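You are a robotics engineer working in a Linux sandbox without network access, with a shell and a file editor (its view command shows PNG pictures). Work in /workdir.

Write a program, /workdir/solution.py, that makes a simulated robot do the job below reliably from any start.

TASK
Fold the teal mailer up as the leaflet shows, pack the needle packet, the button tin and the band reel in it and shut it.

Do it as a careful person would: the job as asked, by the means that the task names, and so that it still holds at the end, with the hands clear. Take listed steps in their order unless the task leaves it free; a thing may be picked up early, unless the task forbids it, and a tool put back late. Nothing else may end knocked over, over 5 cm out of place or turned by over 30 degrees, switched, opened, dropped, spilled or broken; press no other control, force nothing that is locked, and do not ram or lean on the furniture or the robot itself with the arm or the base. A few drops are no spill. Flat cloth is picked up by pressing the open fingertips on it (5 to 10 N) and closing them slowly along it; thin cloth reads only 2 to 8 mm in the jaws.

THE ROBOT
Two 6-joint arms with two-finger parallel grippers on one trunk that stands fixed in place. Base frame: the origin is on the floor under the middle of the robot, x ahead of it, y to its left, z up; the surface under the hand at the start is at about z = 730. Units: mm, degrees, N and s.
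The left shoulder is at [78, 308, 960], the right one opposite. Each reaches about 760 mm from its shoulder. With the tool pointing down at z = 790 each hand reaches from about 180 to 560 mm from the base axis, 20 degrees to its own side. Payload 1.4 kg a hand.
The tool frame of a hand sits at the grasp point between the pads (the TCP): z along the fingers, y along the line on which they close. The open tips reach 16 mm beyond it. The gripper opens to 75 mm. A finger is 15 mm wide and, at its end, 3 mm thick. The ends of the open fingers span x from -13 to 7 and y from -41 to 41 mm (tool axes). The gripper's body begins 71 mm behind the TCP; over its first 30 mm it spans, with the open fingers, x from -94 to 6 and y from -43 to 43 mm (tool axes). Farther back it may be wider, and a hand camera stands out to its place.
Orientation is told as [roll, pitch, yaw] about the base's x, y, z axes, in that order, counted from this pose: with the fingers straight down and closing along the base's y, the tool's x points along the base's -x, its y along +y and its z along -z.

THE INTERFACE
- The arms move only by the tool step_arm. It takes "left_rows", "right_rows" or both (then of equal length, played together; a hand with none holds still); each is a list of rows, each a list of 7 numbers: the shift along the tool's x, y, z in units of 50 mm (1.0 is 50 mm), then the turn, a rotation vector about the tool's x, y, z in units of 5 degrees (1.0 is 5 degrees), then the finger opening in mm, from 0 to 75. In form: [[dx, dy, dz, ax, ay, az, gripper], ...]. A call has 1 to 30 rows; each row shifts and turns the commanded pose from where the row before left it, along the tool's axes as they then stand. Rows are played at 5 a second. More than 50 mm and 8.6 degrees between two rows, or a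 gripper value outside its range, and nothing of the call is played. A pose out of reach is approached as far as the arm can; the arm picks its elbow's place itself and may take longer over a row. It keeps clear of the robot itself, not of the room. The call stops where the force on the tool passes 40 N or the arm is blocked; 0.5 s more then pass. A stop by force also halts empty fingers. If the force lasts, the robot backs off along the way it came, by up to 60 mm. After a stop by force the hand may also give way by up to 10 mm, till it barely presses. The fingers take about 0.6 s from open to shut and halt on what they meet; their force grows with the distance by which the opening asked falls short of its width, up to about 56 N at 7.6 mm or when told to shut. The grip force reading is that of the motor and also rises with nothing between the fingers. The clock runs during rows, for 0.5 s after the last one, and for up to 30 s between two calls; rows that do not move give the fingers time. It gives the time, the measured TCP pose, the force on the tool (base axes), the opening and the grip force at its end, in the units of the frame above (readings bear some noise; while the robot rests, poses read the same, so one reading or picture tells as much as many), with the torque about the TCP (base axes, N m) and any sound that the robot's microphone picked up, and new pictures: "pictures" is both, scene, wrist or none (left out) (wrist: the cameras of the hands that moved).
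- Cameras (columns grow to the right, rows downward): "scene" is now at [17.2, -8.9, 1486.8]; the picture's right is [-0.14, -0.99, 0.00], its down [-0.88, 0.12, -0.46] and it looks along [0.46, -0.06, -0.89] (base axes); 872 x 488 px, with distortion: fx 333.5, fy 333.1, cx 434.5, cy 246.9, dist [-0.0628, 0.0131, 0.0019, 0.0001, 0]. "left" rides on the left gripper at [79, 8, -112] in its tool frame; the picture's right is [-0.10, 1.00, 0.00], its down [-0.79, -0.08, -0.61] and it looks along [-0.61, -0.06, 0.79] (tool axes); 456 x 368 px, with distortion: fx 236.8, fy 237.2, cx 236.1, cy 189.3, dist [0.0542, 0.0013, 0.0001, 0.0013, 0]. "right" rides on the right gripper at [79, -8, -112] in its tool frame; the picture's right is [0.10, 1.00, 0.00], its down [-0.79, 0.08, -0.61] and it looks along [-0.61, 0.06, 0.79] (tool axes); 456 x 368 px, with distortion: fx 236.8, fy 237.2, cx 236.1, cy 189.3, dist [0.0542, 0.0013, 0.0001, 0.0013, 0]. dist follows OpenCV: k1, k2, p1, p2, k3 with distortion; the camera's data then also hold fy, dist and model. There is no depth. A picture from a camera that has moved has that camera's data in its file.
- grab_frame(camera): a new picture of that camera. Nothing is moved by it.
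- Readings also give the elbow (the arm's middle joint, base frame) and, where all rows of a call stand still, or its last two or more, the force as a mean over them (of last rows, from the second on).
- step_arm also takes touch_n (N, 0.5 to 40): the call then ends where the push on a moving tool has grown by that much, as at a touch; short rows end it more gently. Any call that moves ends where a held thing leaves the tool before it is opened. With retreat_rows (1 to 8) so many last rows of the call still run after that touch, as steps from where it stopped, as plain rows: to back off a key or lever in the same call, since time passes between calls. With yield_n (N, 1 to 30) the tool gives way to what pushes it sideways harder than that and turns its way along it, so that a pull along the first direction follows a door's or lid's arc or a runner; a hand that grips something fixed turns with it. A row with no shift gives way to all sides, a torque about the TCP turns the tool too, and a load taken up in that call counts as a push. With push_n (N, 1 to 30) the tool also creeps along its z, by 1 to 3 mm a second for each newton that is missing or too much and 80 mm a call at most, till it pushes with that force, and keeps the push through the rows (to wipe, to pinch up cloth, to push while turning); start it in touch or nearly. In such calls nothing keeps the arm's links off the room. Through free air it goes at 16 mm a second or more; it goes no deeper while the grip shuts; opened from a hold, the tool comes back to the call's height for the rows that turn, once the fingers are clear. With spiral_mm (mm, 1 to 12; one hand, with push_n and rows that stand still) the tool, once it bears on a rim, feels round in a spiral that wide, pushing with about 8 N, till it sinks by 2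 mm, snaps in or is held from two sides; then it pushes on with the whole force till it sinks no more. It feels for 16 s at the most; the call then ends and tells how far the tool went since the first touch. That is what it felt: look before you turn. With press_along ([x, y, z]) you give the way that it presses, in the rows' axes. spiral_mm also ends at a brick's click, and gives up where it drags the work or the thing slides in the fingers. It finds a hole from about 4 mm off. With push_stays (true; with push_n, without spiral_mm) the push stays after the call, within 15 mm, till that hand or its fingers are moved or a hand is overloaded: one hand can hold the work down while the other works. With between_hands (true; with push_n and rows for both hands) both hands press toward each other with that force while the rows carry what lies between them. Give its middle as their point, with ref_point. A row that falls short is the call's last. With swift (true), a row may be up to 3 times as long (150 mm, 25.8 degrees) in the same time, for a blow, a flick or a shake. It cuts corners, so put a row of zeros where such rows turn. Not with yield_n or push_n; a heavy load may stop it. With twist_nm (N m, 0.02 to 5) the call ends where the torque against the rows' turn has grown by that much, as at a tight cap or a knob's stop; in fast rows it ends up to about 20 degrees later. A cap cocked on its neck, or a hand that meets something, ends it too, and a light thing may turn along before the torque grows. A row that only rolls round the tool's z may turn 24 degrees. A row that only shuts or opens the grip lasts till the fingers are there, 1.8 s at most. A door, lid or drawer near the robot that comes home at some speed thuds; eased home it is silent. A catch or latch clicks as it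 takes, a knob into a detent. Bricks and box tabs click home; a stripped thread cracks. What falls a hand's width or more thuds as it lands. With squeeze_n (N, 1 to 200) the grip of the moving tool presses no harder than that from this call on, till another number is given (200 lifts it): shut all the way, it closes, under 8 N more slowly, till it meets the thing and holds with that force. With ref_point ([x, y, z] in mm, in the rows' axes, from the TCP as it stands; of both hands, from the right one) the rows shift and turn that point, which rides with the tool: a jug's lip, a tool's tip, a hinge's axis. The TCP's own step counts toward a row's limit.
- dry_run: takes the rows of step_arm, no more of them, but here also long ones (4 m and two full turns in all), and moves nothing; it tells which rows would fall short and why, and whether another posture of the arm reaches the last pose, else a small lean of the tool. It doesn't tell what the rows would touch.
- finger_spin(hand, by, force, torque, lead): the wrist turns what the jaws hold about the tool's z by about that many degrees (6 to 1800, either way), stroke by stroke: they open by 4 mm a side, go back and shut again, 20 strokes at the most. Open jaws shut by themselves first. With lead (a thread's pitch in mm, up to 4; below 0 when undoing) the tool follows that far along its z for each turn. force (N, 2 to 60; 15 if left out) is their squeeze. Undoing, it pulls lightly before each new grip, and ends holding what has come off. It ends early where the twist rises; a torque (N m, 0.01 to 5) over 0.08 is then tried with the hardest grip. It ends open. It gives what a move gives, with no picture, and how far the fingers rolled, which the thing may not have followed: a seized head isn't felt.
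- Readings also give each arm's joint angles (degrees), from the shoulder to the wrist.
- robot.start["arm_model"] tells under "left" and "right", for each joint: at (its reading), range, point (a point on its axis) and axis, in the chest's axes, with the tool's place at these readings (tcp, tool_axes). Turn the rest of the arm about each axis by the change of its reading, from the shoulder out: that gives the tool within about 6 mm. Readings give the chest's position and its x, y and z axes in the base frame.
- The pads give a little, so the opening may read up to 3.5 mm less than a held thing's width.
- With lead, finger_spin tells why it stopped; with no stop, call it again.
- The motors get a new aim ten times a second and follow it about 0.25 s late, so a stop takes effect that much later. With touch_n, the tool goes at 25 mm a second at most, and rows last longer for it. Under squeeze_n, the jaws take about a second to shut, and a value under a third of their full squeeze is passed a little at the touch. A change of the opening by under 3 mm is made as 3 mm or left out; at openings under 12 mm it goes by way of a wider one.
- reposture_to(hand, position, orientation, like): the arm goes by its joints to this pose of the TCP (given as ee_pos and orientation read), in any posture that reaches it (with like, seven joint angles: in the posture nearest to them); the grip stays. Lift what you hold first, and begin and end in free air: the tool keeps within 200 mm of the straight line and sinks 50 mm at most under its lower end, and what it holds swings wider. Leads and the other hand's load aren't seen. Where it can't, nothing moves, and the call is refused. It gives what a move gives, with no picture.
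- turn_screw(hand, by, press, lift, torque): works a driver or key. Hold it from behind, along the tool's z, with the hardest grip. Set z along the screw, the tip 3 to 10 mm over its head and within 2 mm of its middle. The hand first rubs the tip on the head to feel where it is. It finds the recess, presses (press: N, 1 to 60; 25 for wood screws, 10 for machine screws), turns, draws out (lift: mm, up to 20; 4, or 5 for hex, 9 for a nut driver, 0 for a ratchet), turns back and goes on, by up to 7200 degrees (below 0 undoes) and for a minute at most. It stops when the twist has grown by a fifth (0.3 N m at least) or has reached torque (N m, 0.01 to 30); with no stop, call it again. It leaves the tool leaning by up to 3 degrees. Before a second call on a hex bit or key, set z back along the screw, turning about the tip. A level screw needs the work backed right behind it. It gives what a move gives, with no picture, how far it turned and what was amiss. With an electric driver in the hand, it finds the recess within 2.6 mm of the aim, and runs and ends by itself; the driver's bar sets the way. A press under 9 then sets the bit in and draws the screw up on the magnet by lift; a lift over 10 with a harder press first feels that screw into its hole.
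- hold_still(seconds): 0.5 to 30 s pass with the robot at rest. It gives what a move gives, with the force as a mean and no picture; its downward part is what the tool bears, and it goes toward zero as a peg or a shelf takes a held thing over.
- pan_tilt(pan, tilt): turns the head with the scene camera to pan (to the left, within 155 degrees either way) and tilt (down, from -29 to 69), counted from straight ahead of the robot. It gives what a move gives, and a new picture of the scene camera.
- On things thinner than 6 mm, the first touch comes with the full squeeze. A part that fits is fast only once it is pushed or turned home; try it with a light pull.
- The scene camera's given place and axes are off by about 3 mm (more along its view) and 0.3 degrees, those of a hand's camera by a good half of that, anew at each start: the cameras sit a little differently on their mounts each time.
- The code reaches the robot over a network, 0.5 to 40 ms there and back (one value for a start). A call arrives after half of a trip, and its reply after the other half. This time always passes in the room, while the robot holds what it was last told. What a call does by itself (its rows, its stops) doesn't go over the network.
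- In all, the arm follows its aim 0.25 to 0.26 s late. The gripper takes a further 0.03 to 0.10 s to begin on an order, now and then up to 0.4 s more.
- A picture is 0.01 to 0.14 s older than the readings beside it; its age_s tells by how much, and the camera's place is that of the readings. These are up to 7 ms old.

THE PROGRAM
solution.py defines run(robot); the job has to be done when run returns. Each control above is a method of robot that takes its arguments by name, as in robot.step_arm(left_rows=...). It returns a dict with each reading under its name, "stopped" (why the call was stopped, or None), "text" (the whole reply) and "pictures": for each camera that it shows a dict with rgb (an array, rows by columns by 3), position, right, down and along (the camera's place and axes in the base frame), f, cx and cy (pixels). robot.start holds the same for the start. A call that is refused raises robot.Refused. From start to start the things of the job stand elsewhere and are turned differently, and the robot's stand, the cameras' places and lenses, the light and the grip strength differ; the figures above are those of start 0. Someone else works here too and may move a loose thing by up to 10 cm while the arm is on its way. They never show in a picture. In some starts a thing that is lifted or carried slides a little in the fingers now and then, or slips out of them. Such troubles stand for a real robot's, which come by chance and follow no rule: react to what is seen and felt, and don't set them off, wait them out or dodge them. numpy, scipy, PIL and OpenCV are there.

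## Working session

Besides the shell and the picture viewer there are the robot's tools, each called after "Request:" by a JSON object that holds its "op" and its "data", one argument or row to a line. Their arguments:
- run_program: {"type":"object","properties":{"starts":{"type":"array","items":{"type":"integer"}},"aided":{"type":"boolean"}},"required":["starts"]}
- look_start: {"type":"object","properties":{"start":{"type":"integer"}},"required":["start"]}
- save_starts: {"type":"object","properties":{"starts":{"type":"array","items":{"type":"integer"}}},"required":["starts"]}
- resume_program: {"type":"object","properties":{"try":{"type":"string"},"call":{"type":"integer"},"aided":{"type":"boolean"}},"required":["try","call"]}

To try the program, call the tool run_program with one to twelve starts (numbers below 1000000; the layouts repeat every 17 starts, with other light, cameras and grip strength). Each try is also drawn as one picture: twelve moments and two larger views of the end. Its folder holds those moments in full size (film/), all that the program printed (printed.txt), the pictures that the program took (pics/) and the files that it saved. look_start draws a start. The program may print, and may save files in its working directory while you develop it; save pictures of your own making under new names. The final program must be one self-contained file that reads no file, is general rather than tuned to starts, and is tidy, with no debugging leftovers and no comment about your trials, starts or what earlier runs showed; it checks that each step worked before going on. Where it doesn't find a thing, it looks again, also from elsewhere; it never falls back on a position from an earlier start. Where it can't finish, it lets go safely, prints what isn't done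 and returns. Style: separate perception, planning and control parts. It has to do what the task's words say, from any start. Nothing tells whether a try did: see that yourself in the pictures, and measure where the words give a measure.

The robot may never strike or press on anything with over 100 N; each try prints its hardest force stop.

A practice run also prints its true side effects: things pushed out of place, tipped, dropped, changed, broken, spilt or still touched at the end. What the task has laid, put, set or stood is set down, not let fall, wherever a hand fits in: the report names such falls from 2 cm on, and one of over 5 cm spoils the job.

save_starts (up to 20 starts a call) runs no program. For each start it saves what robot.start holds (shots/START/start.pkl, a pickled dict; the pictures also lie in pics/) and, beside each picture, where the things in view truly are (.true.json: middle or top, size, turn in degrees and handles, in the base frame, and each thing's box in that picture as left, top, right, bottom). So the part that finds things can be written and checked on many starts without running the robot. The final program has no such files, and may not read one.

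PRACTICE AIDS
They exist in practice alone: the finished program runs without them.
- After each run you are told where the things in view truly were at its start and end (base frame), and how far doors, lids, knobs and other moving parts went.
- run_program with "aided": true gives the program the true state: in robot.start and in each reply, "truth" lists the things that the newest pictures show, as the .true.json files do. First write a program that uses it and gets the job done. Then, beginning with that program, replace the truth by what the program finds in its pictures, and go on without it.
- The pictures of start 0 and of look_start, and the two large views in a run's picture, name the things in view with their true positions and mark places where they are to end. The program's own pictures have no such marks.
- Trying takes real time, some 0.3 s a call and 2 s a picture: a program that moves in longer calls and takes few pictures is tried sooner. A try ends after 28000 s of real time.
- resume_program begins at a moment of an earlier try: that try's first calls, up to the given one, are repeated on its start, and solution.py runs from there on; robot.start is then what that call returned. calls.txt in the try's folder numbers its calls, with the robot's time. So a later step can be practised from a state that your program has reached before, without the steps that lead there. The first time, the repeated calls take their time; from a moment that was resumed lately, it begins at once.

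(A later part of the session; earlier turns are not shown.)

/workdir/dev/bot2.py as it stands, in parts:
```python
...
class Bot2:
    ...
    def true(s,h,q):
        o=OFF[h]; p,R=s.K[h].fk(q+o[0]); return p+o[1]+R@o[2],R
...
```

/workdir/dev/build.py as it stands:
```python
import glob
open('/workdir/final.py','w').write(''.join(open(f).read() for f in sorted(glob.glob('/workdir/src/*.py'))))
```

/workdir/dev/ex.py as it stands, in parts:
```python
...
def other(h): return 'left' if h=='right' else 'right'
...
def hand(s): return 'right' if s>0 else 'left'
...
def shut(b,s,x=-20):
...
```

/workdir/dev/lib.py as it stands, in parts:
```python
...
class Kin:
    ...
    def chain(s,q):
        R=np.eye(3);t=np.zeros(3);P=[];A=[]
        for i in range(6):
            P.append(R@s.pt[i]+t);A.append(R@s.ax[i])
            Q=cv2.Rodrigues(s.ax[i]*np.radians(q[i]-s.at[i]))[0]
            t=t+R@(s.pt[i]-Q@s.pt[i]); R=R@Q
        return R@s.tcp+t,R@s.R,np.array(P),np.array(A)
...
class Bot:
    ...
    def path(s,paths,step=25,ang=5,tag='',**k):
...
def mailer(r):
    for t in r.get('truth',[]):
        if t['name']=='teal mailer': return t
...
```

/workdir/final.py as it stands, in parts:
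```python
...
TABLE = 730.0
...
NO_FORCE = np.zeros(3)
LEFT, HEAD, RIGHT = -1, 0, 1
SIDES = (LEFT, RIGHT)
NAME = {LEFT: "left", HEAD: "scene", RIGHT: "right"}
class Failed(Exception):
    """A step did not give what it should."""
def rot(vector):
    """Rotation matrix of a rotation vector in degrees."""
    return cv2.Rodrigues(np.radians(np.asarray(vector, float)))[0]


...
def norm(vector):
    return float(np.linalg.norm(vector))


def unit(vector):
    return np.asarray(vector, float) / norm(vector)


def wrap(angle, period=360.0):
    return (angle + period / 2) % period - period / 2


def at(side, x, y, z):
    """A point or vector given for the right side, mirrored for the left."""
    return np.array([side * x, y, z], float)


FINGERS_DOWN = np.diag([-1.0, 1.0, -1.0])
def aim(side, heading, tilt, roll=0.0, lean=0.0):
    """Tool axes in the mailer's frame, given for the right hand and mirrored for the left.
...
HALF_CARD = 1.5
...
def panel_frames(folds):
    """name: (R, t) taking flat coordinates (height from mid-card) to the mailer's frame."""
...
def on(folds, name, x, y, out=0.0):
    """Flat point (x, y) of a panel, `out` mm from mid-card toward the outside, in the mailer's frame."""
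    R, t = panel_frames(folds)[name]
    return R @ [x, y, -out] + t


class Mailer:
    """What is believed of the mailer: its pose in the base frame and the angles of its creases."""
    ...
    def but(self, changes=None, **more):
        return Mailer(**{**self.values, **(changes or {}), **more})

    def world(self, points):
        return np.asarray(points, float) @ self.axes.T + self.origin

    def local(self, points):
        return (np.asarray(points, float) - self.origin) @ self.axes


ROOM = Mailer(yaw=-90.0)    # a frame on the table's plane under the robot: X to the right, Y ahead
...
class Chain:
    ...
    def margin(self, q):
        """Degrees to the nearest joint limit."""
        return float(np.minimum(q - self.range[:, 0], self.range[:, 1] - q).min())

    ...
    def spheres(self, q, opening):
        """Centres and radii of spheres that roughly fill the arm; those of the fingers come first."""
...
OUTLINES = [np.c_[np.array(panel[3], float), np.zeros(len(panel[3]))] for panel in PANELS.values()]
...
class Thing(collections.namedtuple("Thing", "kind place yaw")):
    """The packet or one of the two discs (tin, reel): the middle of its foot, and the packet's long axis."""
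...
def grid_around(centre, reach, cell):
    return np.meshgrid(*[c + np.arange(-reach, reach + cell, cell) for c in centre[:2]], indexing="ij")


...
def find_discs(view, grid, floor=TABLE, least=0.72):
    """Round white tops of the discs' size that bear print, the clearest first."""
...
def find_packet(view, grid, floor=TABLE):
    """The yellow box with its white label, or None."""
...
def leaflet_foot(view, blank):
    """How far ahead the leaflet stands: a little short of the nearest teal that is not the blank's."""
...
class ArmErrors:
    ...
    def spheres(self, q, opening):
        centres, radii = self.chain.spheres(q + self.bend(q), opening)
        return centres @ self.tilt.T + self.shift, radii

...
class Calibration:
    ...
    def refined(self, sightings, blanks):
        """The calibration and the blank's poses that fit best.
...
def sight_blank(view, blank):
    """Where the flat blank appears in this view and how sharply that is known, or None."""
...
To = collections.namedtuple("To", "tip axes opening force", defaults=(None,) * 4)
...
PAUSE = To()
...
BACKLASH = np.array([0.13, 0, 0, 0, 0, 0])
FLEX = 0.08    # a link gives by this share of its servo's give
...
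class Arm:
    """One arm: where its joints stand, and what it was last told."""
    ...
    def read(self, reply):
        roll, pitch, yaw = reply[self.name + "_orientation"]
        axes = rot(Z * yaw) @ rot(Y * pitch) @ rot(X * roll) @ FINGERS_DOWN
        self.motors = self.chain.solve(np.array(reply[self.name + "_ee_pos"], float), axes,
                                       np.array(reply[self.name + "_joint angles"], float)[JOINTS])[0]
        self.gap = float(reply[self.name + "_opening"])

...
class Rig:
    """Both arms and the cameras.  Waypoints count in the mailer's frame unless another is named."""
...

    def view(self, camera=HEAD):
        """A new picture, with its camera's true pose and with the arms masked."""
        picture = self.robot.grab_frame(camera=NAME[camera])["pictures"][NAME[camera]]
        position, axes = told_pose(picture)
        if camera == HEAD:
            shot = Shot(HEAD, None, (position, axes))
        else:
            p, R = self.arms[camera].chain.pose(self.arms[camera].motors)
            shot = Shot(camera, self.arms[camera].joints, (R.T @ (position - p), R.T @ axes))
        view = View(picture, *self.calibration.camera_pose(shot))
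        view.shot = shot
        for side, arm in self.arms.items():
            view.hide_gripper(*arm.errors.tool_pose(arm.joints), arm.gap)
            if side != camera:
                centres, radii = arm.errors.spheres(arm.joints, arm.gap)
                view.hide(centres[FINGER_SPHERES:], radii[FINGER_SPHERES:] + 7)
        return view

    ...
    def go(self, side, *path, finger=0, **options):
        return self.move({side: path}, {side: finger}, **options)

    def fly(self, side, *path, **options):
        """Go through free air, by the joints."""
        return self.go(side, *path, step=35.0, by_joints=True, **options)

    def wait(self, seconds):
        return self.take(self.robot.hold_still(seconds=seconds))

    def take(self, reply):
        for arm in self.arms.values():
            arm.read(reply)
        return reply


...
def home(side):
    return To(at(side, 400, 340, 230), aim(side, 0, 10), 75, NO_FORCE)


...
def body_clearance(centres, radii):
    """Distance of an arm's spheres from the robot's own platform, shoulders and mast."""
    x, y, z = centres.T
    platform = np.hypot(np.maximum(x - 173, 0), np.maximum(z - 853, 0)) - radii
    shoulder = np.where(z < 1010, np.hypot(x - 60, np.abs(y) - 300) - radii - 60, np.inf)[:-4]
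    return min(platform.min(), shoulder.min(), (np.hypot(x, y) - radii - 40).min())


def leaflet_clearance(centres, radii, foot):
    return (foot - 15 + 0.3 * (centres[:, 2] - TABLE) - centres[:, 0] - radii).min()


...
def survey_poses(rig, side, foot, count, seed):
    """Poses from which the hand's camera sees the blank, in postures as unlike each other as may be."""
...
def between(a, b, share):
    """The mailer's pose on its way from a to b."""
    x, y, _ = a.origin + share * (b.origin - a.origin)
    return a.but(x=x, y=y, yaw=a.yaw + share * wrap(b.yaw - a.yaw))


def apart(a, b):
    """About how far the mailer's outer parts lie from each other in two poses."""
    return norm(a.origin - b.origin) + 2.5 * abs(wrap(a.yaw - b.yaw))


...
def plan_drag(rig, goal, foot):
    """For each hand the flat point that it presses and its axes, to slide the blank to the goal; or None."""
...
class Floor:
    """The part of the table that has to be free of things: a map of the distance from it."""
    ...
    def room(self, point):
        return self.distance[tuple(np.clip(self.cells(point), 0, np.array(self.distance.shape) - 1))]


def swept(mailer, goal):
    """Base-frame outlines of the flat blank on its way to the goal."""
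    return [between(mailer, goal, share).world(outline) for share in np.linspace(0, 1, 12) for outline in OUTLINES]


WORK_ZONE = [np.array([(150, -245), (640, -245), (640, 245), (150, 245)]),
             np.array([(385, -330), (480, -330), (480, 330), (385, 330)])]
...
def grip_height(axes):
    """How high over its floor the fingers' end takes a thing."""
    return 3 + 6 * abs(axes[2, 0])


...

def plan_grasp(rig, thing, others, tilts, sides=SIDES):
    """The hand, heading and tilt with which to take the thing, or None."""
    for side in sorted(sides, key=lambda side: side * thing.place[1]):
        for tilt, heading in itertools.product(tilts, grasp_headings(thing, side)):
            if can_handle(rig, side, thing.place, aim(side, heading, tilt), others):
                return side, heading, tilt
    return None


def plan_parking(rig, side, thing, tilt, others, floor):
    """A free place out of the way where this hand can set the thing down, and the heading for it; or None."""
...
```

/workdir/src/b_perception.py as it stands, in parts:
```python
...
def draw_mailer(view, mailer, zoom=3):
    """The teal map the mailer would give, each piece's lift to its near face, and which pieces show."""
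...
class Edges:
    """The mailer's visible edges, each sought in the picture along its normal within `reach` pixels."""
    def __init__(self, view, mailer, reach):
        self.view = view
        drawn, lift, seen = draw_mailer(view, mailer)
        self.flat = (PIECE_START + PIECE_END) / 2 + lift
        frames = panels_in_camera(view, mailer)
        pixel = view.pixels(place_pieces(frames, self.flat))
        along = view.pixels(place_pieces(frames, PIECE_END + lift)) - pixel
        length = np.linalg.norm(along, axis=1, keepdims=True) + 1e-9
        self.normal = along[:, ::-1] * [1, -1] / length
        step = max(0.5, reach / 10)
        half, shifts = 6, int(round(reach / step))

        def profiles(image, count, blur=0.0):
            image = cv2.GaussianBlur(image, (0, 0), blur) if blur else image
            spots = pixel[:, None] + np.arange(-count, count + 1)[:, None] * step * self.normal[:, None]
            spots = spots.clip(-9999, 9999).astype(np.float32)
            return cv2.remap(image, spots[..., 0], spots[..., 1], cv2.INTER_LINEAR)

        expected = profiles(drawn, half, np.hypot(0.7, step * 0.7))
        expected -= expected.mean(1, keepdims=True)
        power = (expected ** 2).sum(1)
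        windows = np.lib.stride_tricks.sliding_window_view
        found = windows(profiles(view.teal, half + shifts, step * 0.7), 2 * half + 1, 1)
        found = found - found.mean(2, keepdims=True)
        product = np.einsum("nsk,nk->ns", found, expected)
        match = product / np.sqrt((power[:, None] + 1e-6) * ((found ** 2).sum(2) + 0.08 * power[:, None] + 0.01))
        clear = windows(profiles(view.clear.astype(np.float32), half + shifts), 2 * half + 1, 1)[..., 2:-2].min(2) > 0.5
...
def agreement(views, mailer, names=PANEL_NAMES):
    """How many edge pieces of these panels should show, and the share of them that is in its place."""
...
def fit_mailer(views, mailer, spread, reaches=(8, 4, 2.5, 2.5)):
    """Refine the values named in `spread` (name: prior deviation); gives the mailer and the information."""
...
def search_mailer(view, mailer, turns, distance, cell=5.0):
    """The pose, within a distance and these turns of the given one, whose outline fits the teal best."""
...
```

```bash
cd /workdir; cat >> src/b_perception.py <<'E'


def likeness(views, mailer):
    """How well a mailer explains the views: edges found, less edges missed and teal out of place."""
    total = 0.0
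    for view in views:
        edges = Edges(view, mailer, 3.0)
        near = edges.found * (1 - 0.1 * edges.shift ** 2)
        total += (2 * near - edges.expected).sum() - 0.25 * (view.clear * (edges.drawn - view.teal) ** 2).sum()
    return total


def locate_mailer(views, mailer, creases, choices):
    """The mailer's pose and these creases' angles, fitted from the likeliest of the choices (changes of values)."""
    pose = {"x": 8, "y": 8, "yaw": 4}
    spread = {**pose, **dict.fromkeys(creases, 4)}

    def fitted(guess):
        guess = fit_mailer(views, guess, pose, (6, 3))[0]
        guess = max((guess.but(choice) for choice in choices or [{}]), key=lambda m: likeness(views, m))
        return fit_mailer(views, guess, spread, (4, 2.5, 2.5))[0]

    best = fitted(mailer)
    if agreement(views, best)[1] < 0.6:
        moved = fitted(search_mailer(views[0], mailer, range(-32, 33, 4), 130))
        best = max(best, moved, key=lambda m: likeness(views, m))
    return best
E
python3 - <<'E'
p='/workdir/src/b_perception.py'; s=open(p).read()
s=s.replace('drawn, lift, seen = draw_mailer(view, mailer)','self.drawn, lift, seen = draw_mailer(view, mailer)').replace('profiles(drawn, half','profiles(self.drawn, half')
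open(p,'w').write(s)
p='/workdir/src/d_planning.py'; s=open(p).read()
s=s.replace('''def plan_grasp(rig, thing, others, tilts, sides=SIDES):''','''def plan_grasp(rig, thing, others, tilts=(10, 20, -10, 33, -22, 45), sides=SIDES):''')
open(p,'w').write(s)
E
cat > src/e_skills.py <<'E'


# ------------------------------------------------------------------------------- skills

def look(rig, *creases, choices=(), cameras=(HEAD,)):
    """Find the mailer anew, with the angles of these creases; gives how far it lay from where it was believed."""
    views = [rig.view(camera) for camera in cameras]
    before, seen = rig.mailer, locate_mailer(views, rig.mailer, creases, choices)
    count, share = agreement(views, seen)
    if count < 25 or share < 0.35:
        raise Failed("the mailer is not seen well enough")
    rig.mailer = seen
    return apart(before, seen)


def angles(name, low, high):
    """Choices for `look`: one crease anywhere in this range."""
    return [{name: angle} for angle in np.arange(low, high + 1, 3.5)]


def expect(rig, changes):
    rig.mailer = rig.mailer.but(changes)


def require(condition, trouble):
    if not condition:
        raise Failed(trouble)


def lower_finger(axes):
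    return -int(np.sign(axes[2, 1]))


def go_home(rig, *sides):
    rig.move({side: [home(side)] for side in sides or SIDES}, frame=ROOM, step=35.0, by_joints=True)


def approach(rig, side, way, *creases, finger=0):
    """Fly to a waypoint by the mailer (`way` gives it), and follow if the mailer has been moved meanwhile."""
    for _ in range(3):
        rig.fly(side, way(), finger=finger)
        moved = look(rig, *creases)
        require(moved < 45, "the mailer has been moved")
        if moved < 8:
            return


def press_down(rig, side, spot, axes, opening, force):
    """Hold the flat card down with the fingertips."""
    approach(rig, side, lambda: To(spot + Z * 50, axes, opening, NO_FORCE))
    rig.go(side, To(spot + Z * 10, axes), To(spot + Z * 2), To(force=-Z * force), step=12.0)


def lift_off(rig, side, height=50):
    rig.go(side, To(force=NO_FORCE), To(rig.tip(side, goal=True)[0] + Z * height))


def shut_on_card(rig, side):
    rig.go(side, To(opening=0))
    require(0.3 < rig.arms[side].gap < 7, f"the {NAME[side]} hand did not get hold of the card")


def let_go_of_card(rig, side, opening, way_out):
    """Ease the push, open, and back off by `way_out`."""
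    tip, _ = rig.tip(side, goal=True)
    rig.go(side, To(force=NO_FORCE))
    rig.go(side, To(opening=opening), PAUSE, PAUSE, To(tip + way_out))


def drag(rig, goal, plan):
    """Slide the flat blank over the table under one fingertip of each hand."""
    start, press = rig.mailer, 6.0
    poses = [between(start, goal, 1.04 * share) for share in np.linspace(0, 1, 2 + int(apart(start, goal) / 12))]
    tracks = {side: [ROOM.local(pose.world(point)) for pose in poses] for side, (point, _) in plan.items()}
    rig.move({side: [To(tracks[side][0] + Z * 50, plan[side][1], 0)] for side in plan},
             frame=ROOM, step=35.0, by_joints=True)
    if look(rig) > 15:
        return
    rig.move({side: [To(track[0] + Z * 8), To(track[0] + Z), To(force=-Z * press)] for side, track in tracks.items()},
             frame=ROOM, step=12.0)
    pulls = {side: (track[-1] - track[0]) / max(10.0, norm(track[-1] - track[0])) * 0.45 * (press + 2)
             for side, track in tracks.items()}
    rig.move({side: [To(force=pulls[side] - Z * press), *[To(spot + Z) for spot in track[1:]], To(force=-Z * press)]
              for side, track in tracks.items()}, frame=ROOM, step=30.0)
    rig.move({side: [To(force=NO_FORCE), To(track[-1] + Z * 50)] for side, track in tracks.items()}, frame=ROOM)
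    rig.mailer = goal


def lid_track(side, angle):
    """The lower finger under the side edge of the lid, with the back wall at this angle."""
    tip = on({"back": angle}, "back", side * np.interp(angle, [0, 16, 60], [66, 60, 55]),
             np.interp(angle, [90, 140], [230, 224]), np.interp(angle, [0, 16, 60, 90], [3, 6, 5, 2]))
    axes = aim(side, np.interp(angle, [45, 90], [90, 120]), np.interp(angle, [0, 15, 45, 100, 143], [45, 55, 58, 55, 40]),
               np.interp(angle, [0, 45, 100, 143], [90, 55, 40, 55]))
    return To(tip, axes, np.interp(angle, [0, 45, 90], [75, 65, 60]), NO_FORCE)


def swing_lid(rig, side, *stations):
    rig.go(side, *[lid_track(side, angle) for angle in stations], finger=lower_finger(lid_track(side, 0).axes), step=25.0)


def work_under_edge(rig, side, edge):
    """Press a fingertip against the card's cut edge, raise it by friction and rock the tip in under it."""
    inward = at(side, -1, 0, 0)

    def axes(tilt, pitch, yaw):
        R = aim(side, 90, tilt, 90)
        return rot(np.cross(R[:, 0], inward) * yaw) @ rot(np.cross(R[:, 0], -Z) * pitch) @ R

    finger = lower_finger(axes(12, 0, 0))
    rig.fly(side, To(edge - inward * 12 + Z * 40, axes(12, 0, -8), 75), finger=finger)
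    look(rig, cameras=(HEAD, side))
    for step, *path in (
            (8, To(edge - inward * 10 + Z * 8), To(edge - inward * 10, force=-Z)),
            (4, To(edge - inward, force=inward - Z), To(force=3.5 * inward - Z)),
            (2, To(force=3.5 * inward), To(edge - inward + Z * 7)),
            (20, To(axes=axes(12, 22, -8)), To(axes=axes(12, 22, 12)), To(axes=axes(35, 22, 12))),
            (4, To(edge + inward * 8 + Z * 7, axes(45, 10, 5), force=2 * inward))):
        rig.go(side, *path, finger=finger, step=step)


def start_back_wall(rig, side):
    """Get under the flat lid and bend the back crease so far that the lid stays off the table."""
    rig.fly(side, To(at(side, 110, 230, 100), aim(side, 70, 15, 70), 75))
    press_down(rig, -side, at(-side, 10, 5, 3), aim(-side, 80, 35), 70, 22)
    work_under_edge(rig, side, at(side, 76.5, 234, 0))
    swing_lid(rig, side, 4, 8, 12, 16)
    look(rig, "back", choices=angles("back", 0, 25))
    require(rig.mailer["back"] > 6, "the finger did not get under the lid")
    swing_lid(rig, side, 25, 35, 45, 55, 55, 45, 35, 25, 14)
    lift_off(rig, -side, 30)
    rig.go(-side, To(at(-side, 172, 0, 50), aim(-side, 70, 38)))
    rig.go(side, To(lid_track(side, 14).tip + at(side, 60, 0, 0)), finger=lower_finger(lid_track(side, 0).axes))
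    look(rig, "back", choices=angles("back", 0, 50))


def press_wall_over(rig, side, wall, x, finger, until):
    """Press a wall that leans far inward down by force till it is at this angle, and give its crease time."""
    outward = 1 if wall == "back" else -1
    push = unit([0, -0.35 * outward, -1])

    def way(angle, force):
        return To(on({wall: angle}, wall, x, outward * 104, 3), force=push * force)

    rig.go(side, way(141, 5), finger=finger, trim=0)
    for force in (10, 13, 16, 19, 22, 25, 26):
        rig.go(side, way(until + 0.5, force), finger=finger, trim=0)
        _, y, z = rig.tip(side, finger)[0]
        if np.degrees(np.arctan2(z - HALF_CARD, outward * y - 54)) > until:
            break
    rig.go(side, way(until - 1.5, 5), finger=finger, trim=0)
    rig.wait(8)


def finish_back_wall(rig, side, until):
    """Swing the lid over the base, then press the back wall itself so far that it springs back to upright."""
    finger = lower_finger(lid_track(side, 0).axes)
    if rig.mailer["back"] < 70:
        entry = lid_track(side, max(12, rig.mailer["back"] - 13))
        rig.fly(side, entry._replace(tip=entry.tip + at(side, 60, 0, 0)), finger=finger)
    press_down(rig, -side, at(-side, 178, 0, 3), aim(-side, 80, 45), 72, 20)
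    if rig.mailer["back"] < 70:
        swing_lid(rig, side, *np.arange(max(12, rig.mailer["back"] - 13), 131, 10), 140)
        rig.wait(5)
        swing_lid(rig, side, 130, 120, 110, 100, 90, 76)
        rig.go(side, To(lid_track(side, 76).tip + at(side, 100, 0, 0)), finger=finger)
        look(rig, "back", "lid", choices=angles("back", 30, 100))
        require(rig.mailer["back"] > 66, "the back wall did not come up")

    def behind(angle, out=4, x=-20):
        return on({"back": angle}, "back", side * x, 106, out)

    def sweep(force, *stations, **options):
        rig.go(side, *[To(behind(a), force=(behind(a, 0) - behind(a, 1)) * force) for a in stations], step=25.0, **options)

    rig.fly(side, To(behind(70, 25, 160) + Z * 50, aim(side, 135, 67, 70), 0))
    rig.go(side, To(behind(70, 25, 100)), To(behind(70, 15)), step=25.0)
    sweep(1.5, 75, 85, 95)
    sweep(2.5, 105, 115, trim=0.6)
    sweep(3, 125, 135, trim=0.6)
    press_wall_over(rig, side, "back", side * -20, 0, until)
    sweep(0, 135, 120, 105, 90, 75)
    rig.go(side, To(behind(70, 25, 100)), To(behind(70, 25, 160) + Z * 50), step=25.0)
    lift_off(rig, -side)
    look(rig, "back", "lid", choices=angles("back", 60, 105))


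def take_by_tuck(rig, side):
    """Pinch the side edge of the upright tuck flap; gives the waypoint of that hold."""
    def hold(back):
        return To(on({"back": back}, "back", side * 56, 238), rot(X * (back - 90)) @ aim(side, 90, 75))

    def lean():
        return rig.mailer["back"] + 0.66 * rig.mailer["lid"]

    approach(rig, side, lambda: To(hold(lean()).tip + at(side, 70, 0, 20), hold(lean()).axes, 70, NO_FORCE), "back", "lid")
    rig.go(side, hold(lean()), step=25.0)
    shut_on_card(rig, side)
    rig.go(side, hold(79))
    expect(rig, {"back": 79})
    return hold(79)


def slide_held(rig, side, goal, lift):
    """Slide the mailer, which this hand holds, to the goal."""
    start, (tip, axes) = rig.mailer, rig.tip(side, goal=True)
    poses = [between(start, goal, share) for share in np.linspace(0, 1, 2 + int(apart(start, goal) / 14))]
    rig.go(side, *[To(start.local(pose.world(tip)) + Z * lift, start.axes.T @ pose.axes @ axes) for pose in poses], step=25.0)
    rig.mailer = poses[-1]


def front_axes(side, tilt):
    return aim(side, 0, tilt, -90) @ rot(Y * -20)


def raise_front_wall(rig, side, goal, until):
    """This hand puts the mailer in place and holds it; the other gets under the front wall and folds it over."""
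    folder, finger = -side, lower_finger(front_axes(-side, 45))

    def sweep(x, force, *stations, **options):
        rig.go(folder, *[To(on({"front": a}, "front", folder * x, -np.interp(a, [20, 50], [99, 104]),
                               np.interp(a, [0, 20, 60], [3, 8, 3])),
                            front_axes(folder, np.interp(a, [0, 20, 90, 140], [45, 46, 45, 35])),
                            np.interp(a, [0, 60, 140], [75, 70, 40]), rot(X * -a) @ Z * force) for a in stations],
               finger=finger, step=25.0, **options)

    rig.fly(folder, To(at(folder, 190, -40, 110), aim(folder, 60, 30), 75))
    flat, back = rig.mailer["front"] < 35, rig.mailer["back"]
    if flat or apart(rig.mailer, goal) > 25:
        take_by_tuck(rig, side)
        slide_held(rig, side, goal, 1)
        look(rig, "back")
        tip, axes = rig.tip(side, goal=True)
        if flat:
            rig.fly(folder, To(at(folder, 120, -120, 90), aim(folder, 30, 25, -40)),
                    To(at(folder, 52, -140, 40), front_axes(folder, 45)), finger=finger)
            rig.go(side, To(tip + Z * 50, rot(X * -7) @ axes))
            rig.go(folder, To(at(folder, 52, -138, 10)), To(at(folder, 50, -104, 10)), finger=finger, step=10.0)
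            rig.move({side: [To(tip + Z * 25), To(tip, axes)],
                      folder: [To(at(folder, 50, -100, 9)), To(at(folder, 50, -98, 8))]}, {folder: finger}, step=10.0)
        rig.go(side, To(opening=70), PAUSE, To(tip + at(side, 40, 0, 0), rot(X * -3) @ aim(side, 90, 66)))
        expect(rig, {"back": back})
    rig.go(side, To(at(side, 150, 35, 170), aim(side, 85, 55)), To(at(side, 150, 0, 120), aim(side, 85, 48), 54))
    if flat:
        rig.go(side, To(at(side, 35, 0, 53), aim(side, 84, 45)), step=35.0)
        look(rig, "back", "front", choices=angles("front", 0, 20))
        rig.go(side, To(at(side, 35, 0, 13)), To(at(side, 35, 0, 5)), To(force=-Z * 22), step=12.0)
        sweep(50, 4, 20)
        for angle in (35, 50, 65, 80, 92):
            sweep(50, 4, angle - 7, angle, trim=0.6)
        sweep(50, 1, 80, 65, 50)
        sweep(50, 0, 35)
        lift_off(rig, side, 30)
        look(rig, "back", "front", choices=angles("front", 0, 70))
        require(rig.mailer["front"] > 30, "the finger did not get under the front wall")
    else:
        rig.fly(folder, To(at(folder, 120, -120, 90), aim(folder, 30, 25, -40)),
                To(at(folder, 52, -150, 50), front_axes(folder, 45)), finger=finger)
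    rig.go(side, To(at(side, 175, 0, 53), aim(side, 72, 37), 72), step=35.0)
    press_down(rig, side, at(side, 175, 0, 3), aim(side, 72, 37), 72, 22)
    sweep(-35, 0, max(25, rig.mailer["front"] - 14))
    sweep(-35, 1.5, *[a for a in (50, 65, 80) if a > rig.mailer["front"]], 86)
    for angle in (92, 107, 122, 137):
        sweep(-35, 3.5, angle - 6, angle, trim=0.6)
    press_wall_over(rig, folder, "front", folder * -30, finger, until)
    sweep(-35, 1, 130, 110, 90)
    sweep(-35, 0, 70)
    rig.go(folder, To(at(folder, -20, -110, 90)), To(at(folder, 120, -100, 120), aim(folder, 45, 30, 30)),
           To(at(folder, 200, -60, 130)), step=30.0)
    lift_off(rig, side, 70)
    look(rig, "back", "front", choices=angles("front", 55, 105))
E
cat > src/f_things.py <<'E'


def seek(rig, kind, near, reach, cameras, floor=TABLE):
    """The thing of this kind that lies nearest to a place, within reach of it, or None."""
    for camera in cameras:
        view, grid = rig.view(camera), grid_around(near, reach + 60, 2.0 if camera == HEAD else 1.25)
        found = find_discs(view, grid, floor) if kind == "disc" else [find_packet(view, grid, floor)]
        found = [thing for thing in found if thing and norm(thing.place[:2] - near[:2]) < reach]
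        if found:
            return min(found, key=lambda thing: norm(thing.place - near))
    return None


def pick_up(rig, thing, side, heading, tilt):
    """Take a thing off the table and lift it a little; gives the thing as it lay."""
    spot, axes = ROOM.local(thing.place), aim(side, heading, tilt)
    rig.fly(side, To(spot + Z * 110, axes, 75), frame=ROOM)
    rig.go(side, To(spot + Z * 55), PAUSE, frame=ROOM)
    seen = seek(rig, thing.kind, thing.place, 25, (side, HEAD))
    require(seen, f"the {thing.kind} is no longer where it was")
    if thing.kind == "packet":
        turn = wrap(seen.yaw - thing.yaw, 180)
        require(abs(turn) < 15, "the packet has been turned")
        axes = rot(Z * turn) @ axes
    spot = ROOM.local(seen.place)
    rig.go(side, To(spot + Z * 30, axes), To(spot + Z * grip_height(axes)), PAUSE, frame=ROOM, step=12.0)
    rig.go(side, To(opening=0), frame=ROOM, squeeze_n=25)
    rig.go(side, To(spot + Z * 22), frame=ROOM, step=10.0)
    check_grip(rig, side, thing)
    return seen


def check_grip(rig, side, thing):
    require(abs(rig.arms[side].gap - thing.width + 1.5) < 5.5, f"the {thing.kind} is not in the hand")


def park(rig, thing, others, floor):
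    """Carry a thing, low over the table, to a place out of the way; gives it as it lies then, or None."""
    grasp = plan_grasp(rig, thing, others)
    parking = grasp and plan_parking(rig, grasp[0], thing, grasp[2], others, floor)
    if not parking:
        return None
    (side, heading, tilt), (place, new_heading) = grasp, parking
    thing = pick_up(rig, thing, side, heading, tilt)
    start, spot, axes = ROOM.local(thing.place), ROOM.local(place), aim(side, new_heading, tilt)
    height = 36 if others and min(distance_to_way(other.place, thing.place, place) for other in others) < 110 else 22
    rig.go(side, To(start + Z * height), frame=ROOM)
    rig.fly(side, *[To(start + (spot - start) * u + Z * height, aim(side, heading + (new_heading - heading) * u, tilt))
                    for u in np.linspace(0, 1, 7)[1:]], frame=ROOM)
    check_grip(rig, side, thing)
    rig.go(side, To(spot + Z * (grip_height(axes) - 1)), PAUSE, frame=ROOM, step=7.0)
    rig.go(side, To(opening=75), PAUSE, PAUSE, To(spot + Z * 40), To(spot + Z * 110), frame=ROOM, squeeze_n=200)
    return Thing(thing.kind, place, side * new_heading)
E
cat >> src/d_planning.py <<'E'


def distance_to_way(point, a, b):
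    share = np.clip((point - a) @ (b - a) / max(1.0, (b - a) @ (b - a)), 0, 1)
    return norm(a + share * (b - a) - point)
E
cat > src/g_job.py <<'E'


# ------------------------------------------------------------------------------ the job

class Job:
    """The stages of the job.  Each one looks at what is there and may be begun again after a failure."""

    def __init__(self, rig):
        self.rig = rig
        self.sightings, self.blanks = [], []
        self.things, self.packed = [], []
        self.foot, self.lead = 900.0, RIGHT

    def stages(self):
        return [("find the mailer and calibrate the arms", self.survey),
                ("put the blank in place", self.place_blank),
                ("fold the back wall up", self.back_wall),
                ("fold the front wall up", self.front_wall)]

    def find_blank(self):
        for pan in (0, 25, -25):
            self.rig.turn_head(pan)
            view = self.rig.view()
            blank = search_mailer(view, Mailer(x=400.0), range(-180, 180, 6), 300)
            blank = fit_mailer([view], blank, {"x": 20, "y": 20, "yaw": 10})[0]
            if agreement([view], blank)[1] > 0.6:
                self.rig.turn_head(0)
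                self.rig.mailer, self.foot = blank, leaflet_foot(view, blank)
                return
        raise Failed("the flat mailer is nowhere to be seen")

    def survey(self):
        go_home(self.rig)
        self.find_blank()
        self.calibrate(8)

    def calibrate(self, count):
        """Show the flat blank to all three cameras and work out how the arms and cameras truly stand."""
        rig, number = self.rig, len(self.blanks)
        views = [rig.view()]
        for side in SIDES:
            for way in survey_poses(rig, side, self.foot, count, number):
                rig.fly(side, way._replace(tip=way.tip + Z * 25), way, PAUSE, frame=ROOM)
                views.append(rig.view(side))
            go_home(rig, side)
        require(look(rig) < 4, "the mailer was moved while the arms were calibrated")
        sightings = [(number, view, *seen) for view in views for seen in [sight_blank(view, rig.mailer)] if seen]
        cameras = collections.Counter(view.shot.camera for _, view, *_ in sightings)
        require(cameras[HEAD] and min(cameras[LEFT], cameras[RIGHT]) >= count / 2, "too few pictures show the blank well")
        self.sightings += sightings
        calibration, self.blanks = rig.calibration.refined(self.sightings, self.blanks + [rig.mailer])
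        rig.calibrate(calibration)
        rig.mailer = self.blanks[-1]

    def find_things(self):
        """Look for the things that are not packed yet; where one is missing, look from elsewhere."""
        rig, found = self.rig, []
        wanted = collections.Counter(disc=2, packet=1) - collections.Counter(thing.kind for thing in self.packed)
        grid = np.meshgrid(np.arange(150.0, 760, 2), np.arange(-620.0, 520, 2), indexing="ij")

        def note(view):
            for thing in [*find_discs(view, grid), find_packet(view, grid)]:
                known = thing is None or any(norm(thing.place[:2] - other.place[:2]) < 35 for other in found + self.packed)
                if not known and sum(other.kind == thing.kind for other in found) < wanted[thing.kind]:
                    found.append(thing)
            return len(found) == sum(wanted.values())

        go_home(rig)
        complete = note(rig.view())
        for side, (ahead, heading) in itertools.product(SIDES, ((330, 40), (430, 0), (300, -50))):
            if not complete:
                rig.fly(side, To(at(side, 310, ahead, 150), aim(side, heading, 5)), PAUSE, frame=ROOM)
                complete = note(rig.view(side)) or note(rig.view())
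                go_home(rig, side)
        require(complete, "not all of the things are to be seen")
        self.things = found

    def clear_floor(self, polygons):
        """Park the things that lie on this part of the table."""
        floor = Floor(polygons)
        self.find_things()
        for index, thing in enumerate(self.things):
            if floor.room(thing.place) < thing.radius + 3:
                self.things[index] = park(self.rig, thing, self.things[:index] + self.things[index + 1:], floor) or thing
                go_home(self.rig)

    def place_blank(self):
        """Clear the table and slide the blank to where one hand can get under its lid."""
        rig = self.rig
        go_home(rig)
        look(rig)
        self.lead = RIGHT if wrap(rig.mailer.yaw + 90) < 0 else LEFT
        goal = self.first_place()
        self.clear_floor(swept(rig.mailer, goal) + WORK_ZONE)
        for _ in range(8):
            look(rig)
            if apart(rig.mailer, goal) < 14:
                break
            steps = (between(rig.mailer, goal, min(1, most / apart(rig.mailer, goal))) for most in (150, 90, 50))
            step, plan = next(((step, plan) for step in steps for plan in [plan_drag(rig, step, self.foot)] if plan),
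                              (None, None))
            require(plan, "the hands cannot reach the blank to slide it")
            drag(rig, step, plan)
        require(apart(rig.mailer, goal) < 25, "the blank does not follow the fingers")
        self.clear_floor(WORK_ZONE)
        if len(self.blanks) < 2:
            look(rig)
            self.calibrate(6)

    def first_place(self):
        return Mailer(x=float(np.clip(self.foot - 285, 312, 338)), y=-5.0 * self.lead, yaw=-90.0 - 30 * self.lead)

    def back_wall(self):
        rig, side = self.rig, self.lead
        look(rig, "back", choices=angles("back", 0, 105))
        if rig.mailer["back"] < 15:
            if apart(rig.mailer, self.first_place()) > 25:
                self.place_blank()
            start_back_wall(rig, side)
            require(rig.mailer["back"] > 15, "the back crease did not take")
        for until in (147, 150, 153):
            if rig.mailer["back"] < 85.5:
                finish_back_wall(rig, side, until)
        require(rig.mailer["back"] > 83, "the back wall does not stay upright")

    def front_wall(self):
        rig = self.rig
        look(rig, "back", "lid", "front", choices=angles("front", 0, 105))
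        for until in (147, 150, 153):
            if rig.mailer["front"] < 85.5:
                raise_front_wall(rig, self.lead, Mailer(x=437.0, yaw=-90.0), until)
        require(rig.mailer["front"] > 83, "the front wall does not stay upright")


def withdraw(rig):
    """Let go, and take both hands away from the work."""
    rig.move({side: [To(force=NO_FORCE)] for side in SIDES})
    rig.move({side: [To(opening=min(75, arm.gap + 25) if arm.opening < arm.gap + 1 else arm.opening), PAUSE, PAUSE]
              for side, arm in rig.arms.items()}, squeeze_n=200)
    for side in SIDES:
        tip, axes = rig.tip(side, goal=True, frame=ROOM)
        for way_out in (-axes[:, 2] * 70 + Z * 20, -axes[:, 2] * 40 + Z * 20, Z * 60):
            try:
                rig.go(side, To(tip + way_out * (tip[2] < 215)), frame=ROOM)
                break
            except Failed:
                continue
    go_home(rig)


def attempt(rig, stage, tries=4):
    """Run a stage; after a failure take the hands away and begin it again."""
    for left in reversed(range(tries)):
        try:
            return stage()
        except Failed as trouble:
            print(f"{trouble}; {'trying again' if left else 'giving up'}")
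            withdraw(rig)
    raise Failed("no try is left")


def run(robot):
    job = Job(Rig(robot))
    stages = job.stages()
    for number, (_, stage) in enumerate(stages):
        try:
            attempt(job.rig, stage)
        except (Failed, robot.Refused) as trouble:
            print(f"Stopped: {trouble}. Not done: " + "; ".join(name for name, _ in stages[number:]))
            return
    print("The mailer is folded, packed and shut.")
E
python3 - <<'E'
p='/workdir/src/c_control.py'; s=open(p).read()
s=s.replace('''    def view(self, camera''','''    def turn_head(self, pan):
        self.take(self.robot.pan_tilt(pan=pan, tilt=62))

    def view(self, camera''')
open(p,'w').write(s)
E
cat > dev/harness.py <<'E'
"""dev only: runs the job with logging, truth comparison and stage snapshots"""
import sys,pickle,traceback,builtins,time,copy,importlib.util,os; sys.path.insert(0,'/workdir')
import numpy as np
np.set_printoptions(precision=1,suppress=True,linewidth=200)
import final as F
_f=[None]
def Pr(*a):
    if _f[0] is None: _f[0]=open('out.txt','w')
    builtins.print(*a,file=_f[0],flush=True)
TN={'front wall':'front','back wall':'back','lid':'lid','tuck flap':'tuck'}
for h in('left','right'):
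    for a,b in {'front ear':'front ear','back ear':'back ear','outer wall':'outer','wall top':'top','inner wall':'inner','lid wing':'wing'}.items(): TN[f'{h} {a}']=f'{h} {b}'
short=lambda n:''.join(w[0] for w in n.split()) if ' ' in n else n[0].upper()
def truth(r):
    v={}
    for t in r.get('truth',[]):
        n=t['name']
        if n=='teal mailer': v.update(x=t['centre'][0],y=t['centre'][1],yaw=t['yaw'],tilt=t['tilt'])
        elif n.startswith('teal mailer ') and n[12:] in TN: v[TN[n[12:]]]=ANG(t)
        elif n in('needle packet','button tin','band reel'): v[n]=(np.array(t['centre']),t['yaw'],t['tilt'])
    return v
def ANG(t): return next(v for k,v in t.items() if k in('position','turned_to','angle','now','at'))
class Tap:
    def __init__(s,robot,n=0): s.rb=robot; s.start=robot.start; s.Refused=robot.Refused; s.log=[]; s.n=n; s.rig=None; s.true={}; s.t=0
    def __getattr__(s,name):
        def call(**k):
            r=getattr(s.rb,name)(**k); s.n+=1; s.t=r.get('time',s.t); s.true.update(truth(r))
            fr=[f for f in traceback.extract_stack()[:-1] if f.filename.endswith('final.py') and f.name not in('play','move','go','fly','view','<listcomp>','attempt','run','take','wait')]
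            s.log.append(dict(n=s.n,call=name,r={a:b for a,b in r.items() if a!='text'},where=' '.join(f'{f.name}:{f.lineno}' for f in fr[-3:]),mailer=s.rig and s.rig.mailer.values))
            if r.get('stopped'): Pr(f'#{s.n} STOP',r['stopped'],s.log[-1]['where'])
            for a in r:
                if a=='heard' or ' hand' in a: Pr(f'#{s.n} NOTE',a,r[a])
            return r
        return call
def instrument(tap,verbose):
    look=F.look
    def look2(rig,*c,**k):
        try: return look(rig,*c,**k)
        finally:
            m=rig.mailer; t=tap.true; who=traceback.extract_stack()[-2].name
            d=f"d({m['x']-t['x']:.0f},{m['y']-t['y']:.0f},{F.wrap(m.yaw-t['yaw']):.0f})" if 'x' in t else ''
            Pr(f"#{tap.n} {who} ({m['x']:.0f},{m['y']:.0f},{m.yaw:.0f}) {d}",' '.join(f"{short(n)}={m[n]:.0f}/{t.get(n,np.nan):.0f}" for n in F.PANELS if n in c or abs(m[n]-t.get(n,m[n]))>7))
    F.look=look2
    mv=F.Rig.move
    def move(s,paths,fingers=None,*a,**k):
        r=mv(s,paths,fingers,*a,**k); info={}
        for h in paths:
            f=(fingers or {}).get(h,0); p=s.tip(h,f)[0]; info[h]=(p,p-s.tip(h,f,True)[0],s.push(h,f),s.arms[h].gap)
        tap.log[-1]['info']=info
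        return r
    F.Rig.move=move
    def pr(*a): Pr(f'#{tap.n} >>>',*a); builtins.print(*a)
    F.print=pr
def runner(first=0,last=99,prev=None,extra=None,verbose=0,tries=None):
    """prev: run folder whose snapshot before stage `first` is resumed"""
    def run(robot):
        tap=Tap(robot); instrument(tap,verbose); snaps={}
        if prev:
            snaps=pickle.load(open(f'/workdir/runs/{prev}/snaps.pkl','rb')); tap.n,blob=snaps[first]; job=pickle.loads(blob); job.rig.robot=tap; snaps={k:v for k,v in snaps.items() if k<=first}
        else: job=F.Job(F.Rig(tap))
        tap.rig=job.rig
        def snap(i):
            job.rig.robot=None; keep=job.sightings
            if i>1: job.sightings=[]
            snaps[i]=(tap.n,pickle.dumps(job)); job.rig.robot=tap; job.sightings=keep
        try:
            for i,(name,stage) in enumerate(job.stages()):
                if first<=i<=last:
                    snap(i); Pr(f'== {i} {name} from #{tap.n} t={tap.t:.0f}'); F.attempt(job.rig,stage,*([tries] if tries else [])); snap(i+1)
            if extra: extra(job,tap)
            Pr(f'== end #{tap.n} t={tap.t:.0f}')
        except Exception: Pr(traceback.format_exc()[-500:])
        finally:
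            pickle.dump(dict(start=tap.start,log=tap.log),open('log.pkl','wb')); pickle.dump(snaps,open('snaps.pkl','wb'))
    return run
E
grep -n "def angles" -A6 dev/lib.py; grep -n "def mailer" -A4 dev/lib.py
```

```text
83:def angles(r):
84-    return {t['name'][12:]:t['now'] for t in r.get('truth',[]) if 'now' in t and 'mailer' in t['name']}
85-def mailer(r):
86-    for t in r.get('truth',[]):
87-        if t['name']=='teal mailer': return t
88-import builtins
89-_f=[None]
85:def mailer(r):
86-    for t in r.get('truth',[]):
87-        if t['name']=='teal mailer': return t
88-import builtins
89-_f=[None]
```

```bash
cd /workdir; sed -i "s/^def ANG(t).*/def ANG(t): return t.get('now',0)/" dev/harness.py; cat > dev/stub2.py <<'E'
"""dry run of the whole job on ideal arms, with clearance warnings:  stub2.py first last start..."""
import sys,os,pickle,json,glob,traceback; sys.path.insert(0,'/workdir/dev'); sys.path.insert(0,'/workdir')
import final as F
from final import *
from scipy.spatial.transform import Rotation as Rot
np.set_printoptions(precision=0,suppress=True,linewidth=200)
class Stub:
    class Refused(Exception): pass
    def __init__(s,start):
        s.start=start; s.r=dict(start); s.n=0; s.t=0; s.arms={h:Arm(start,h) for h in SIDES}; s.rig=None
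    def step_arm(s,**k):
        r=dict(s.r); s.n+=1
        for h,a in s.arms.items():
            rows=k.get(a.name+'_rows',[])
            for w in rows:
                if norm(w[:3])>1 or norm(w[3:6])*5>8.6 or not 0<=w[6]<=75: raise s.Refused(f'call {s.n} {w}')
                r[a.name+'_opening']=max(w[6],2.5)
            q=s.rig.arms[h].goal+BACKLASH*s.rig.arms[h].slide; q=q+FLEX*(s.rig.arms[h].command-q); p,R=a.chain.pose(q)
            r[a.name+'_ee_pos']=list(p); r[a.name+'_orientation']=list(Rot.from_matrix(R@FINGERS_DOWN).as_euler('xyz',degrees=True)); r[a.name+'_joint angles']=np.insert(q,2,0)
        r['heard']='a click'; s.t+=.5+.2*max(len(k.get(h+'_rows',[])) for h in('left','right')); r['time']=s.t; s.r=r; return r
    def grab_frame(s,**k): s.n+=1; return s.r
    hold_still=pan_tilt=grab_frame
def panel_gap(m,C,r):
    out={}; L=m.local(C)
    for (n,(R,t)),o in zip(panel_frames(m.folds).items(),OUTLINES):
        P=(L-t)@R; a=o[:,:2]; b=np.roll(a,-1,0); e=b-a; d=P[:,None,:2]-a; u=((d*e).sum(2)/(e*e).sum(1)).clip(0,1); dist=np.linalg.norm(d-u[...,None]*e,axis=2).min(1)
        c=e[:,0]*d[...,1]-e[:,1]*d[...,0]; dist[(c>0).all(1)|(c<0).all(1)]=0; out[n]=(np.hypot(dist,P[:,2])-r-1.5)
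    return out
SEEN={}; W=[None]; LOW=[]; ALL=int(os.environ.get('ALL',0))
def where(): return ' '.join(f'{f.name}:{f.lineno}' for f in [f for f in traceback.extract_stack() if f.filename.endswith('final.py') and f.name not in('play','move','go','fly','<listcomp>','attempt')][-2:])
mv=Rig.move; pl=Rig.play
def move(s,*a,**k): s.free=k.get('by_joints'); return mv(s,*a,**k)
def play(s,plan,*a):
    N=len(next(iter(plan.values()))); worst={}; job=W[0]
    def note(k,v,lim,i):
        if v<min(lim,worst.get(k,(999,))[0]): worst[k]=(round(v),f'{i}/{N}')
    for i in range(N) if W[1] else []:
        S={h:a_.errors.spheres(*(plan[h][i][:2] if h in plan else (a_.goal,a_.opening))) for h,a_ in s.arms.items()}
        note('arms',(np.linalg.norm(S[1][0][:,None]-S[-1][0],axis=2)-S[1][1][:,None]-S[-1][1]).min(),12,i)
        for h in plan:
            C,r=S[h]; n=NAME[h][0]+':'; note(n+'body',body_clearance(C,r),3,i); note(n+'leaflet',leaflet_clearance(C,r,job.foot),-5,i); note(n+'joint',s.arms[h].chain.margin(plan[h][i][0]),5,i)
            note(n+'table',(C[4:,2]-r[4:]).min()-730,1,i)
            if not any(x in where() for x in('pick_up','park','pack','drag')):
                low=C[:,2]-r<752
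                if W[2]>1: LOW.append(np.c_[C[low,:2],r[low]])
                for t in job.things: note(n+t.kind,min(np.linalg.norm(C[low,:2]-t.place[:2],axis=1)-r[low],default=99)-t.radius,5,i)
            if s.free or ALL:
                k0=0 if s.free else 6
                for p,v in panel_gap(s.mailer,C[k0:],r[k0:]).items(): note(n+p,v.min(),8 if s.free else 3,i)
    if worst:
        e=SEEN.setdefault(where(),{})
        for k,v in worst.items():
            if v[0]<e.get(k,(999,))[0]: e[k]=(*v,W[3])
    return pl(s,plan,*a)
Rig.move=move; Rig.play=play; Rig.view=lambda s,c=0:None
OUT={('back',0,24.5):16,('back',0,49):27,('back',30,100):80,('back',60,102):88,('front',0,17.5):5,('front',0,70):46,('front',55,104):88}
def look(rig,*c,choices=(),cameras=()):
    if len(choices)>1 and len(choices[0])==1:
        (n,lo),=choices[0].items(); k=(n,lo,choices[-1][n])
        if k in OUT: rig.mailer=rig.mailer.but({n:OUT[k]})
    return 0
F.look=look; F.check_grip=lambda *a:None
def seek(rig,kind,near,*a,**k): return min([t for t in W[0].things if t.kind==kind],key=lambda t:norm(t.place-near))
F.seek=seek; Job.find_things=lambda s:go_home(s.rig)
def calibrate(s,count):
    for side in SIDES:
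        for way in survey_poses(s.rig,side,s.foot,count,len(s.blanks)): s.rig.fly(side,way._replace(tip=way.tip+Z*25),way,PAUSE,frame=ROOM)
        go_home(s.rig,side)
    s.blanks.append(0)
Job.calibrate=calibrate; Job.find_blank=lambda s:None
if os.path.exists('/workdir/dev/stub_more.py'): exec(open('/workdir/dev/stub_more.py').read())
FOOT=[695,707,703,659,631,719,700,700,599,635,750,747,650,763,695,755,719]
if __name__=='__main__':
    first,last=int(sys.argv[1]),int(sys.argv[2])
    for st in map(int,sys.argv[3:]):
        s=Stub(pickle.load(open(f'/workdir/shots/{st}/start.pkl','rb'))); job=Job(Rig(s)); s.rig=job.rig
        T=json.load(open(glob.glob(f'/workdir/shots/{st}/**/*scene.true.json',recursive=True)[0])); T=T if isinstance(T,list) else T['things']; T={t['name']:t for t in T}
        m=T['teal mailer']; job.rig.mailer=Mailer(x=m['centre'][0],y=m['centre'][1],yaw=m['yaw']); job.foot=FOOT[st]
        job.things=[Thing('packet' if n[0]=='n' else 'disc',np.r_[T[n]['centre'][:2],730],T[n]['yaw']) for n in('needle packet','band reel','button tin') if n in T]
        for i,(name,stage) in enumerate(job.stages()[:last+1]):
            W[:]=[job,i>=first,i,st]
            try: stage()
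            except Failed as e: print(st,name,'FAILED',e,where(),' '.join(f'{f.name}:{f.lineno}' for f in traceback.extract_tb(e.__traceback__)[1:-3])); break
        print(st,s.n,round(s.t),end='; ')
    print()
    for k,v in SEEN.items(): print(k,' '.join(f'{a}={b[0]}@{b[1]}s{b[2]}' for a,b in v.items()))
    if LOW: pickle.dump(np.vstack(LOW),open('/tmp/low.pkl','wb'))
E
python3 dev/build.py; time python3 dev/stub2.py 0 3 14 8 1 12 10 7
```

```text
14 put the blank in place FAILED the left hand cannot reach [493. -21. 870.]  place_blank:1561 calibrate:67 fly:941 go:937 move:32
14 47 150; 8 fold the back wall up FAILED the back wall does not stay upright  
8 145 350; 1 find the mailer and calibrate the arms FAILED the right hand cannot reach [522. -60. 863.]  survey:1488 calibrate:67 fly:941 go:937 move:32
1 11 49; 12 put the blank in place FAILED the left hand cannot reach [493. -21. 870.]  place_blank:1561 calibrate:67 fly:941 go:937 move:32
12 38 125; 10 put the blank in place FAILED the left hand cannot reach [493. -21. 870.]  place_blank:1561 calibrate:67 fly:941 go:937 move:32
10 56 161; 7 put the blank in place FAILED the left hand cannot reach [493. -21. 870.]  place_blank:1561 calibrate:67 fly:941 go:937 move:32
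7 41 128; 
survey:1488 l:joint=2@18/23s14 l:front=6@6/24s14 l:body=-3@16/29s10 r:joint=3@19/25s10 r:lid=4@7/26s10 r:right wing=4@7/26s10 r:tuck=6@13/26s10
real	0m23.663s
user	0m23.661s
sys	0m0.096s
```

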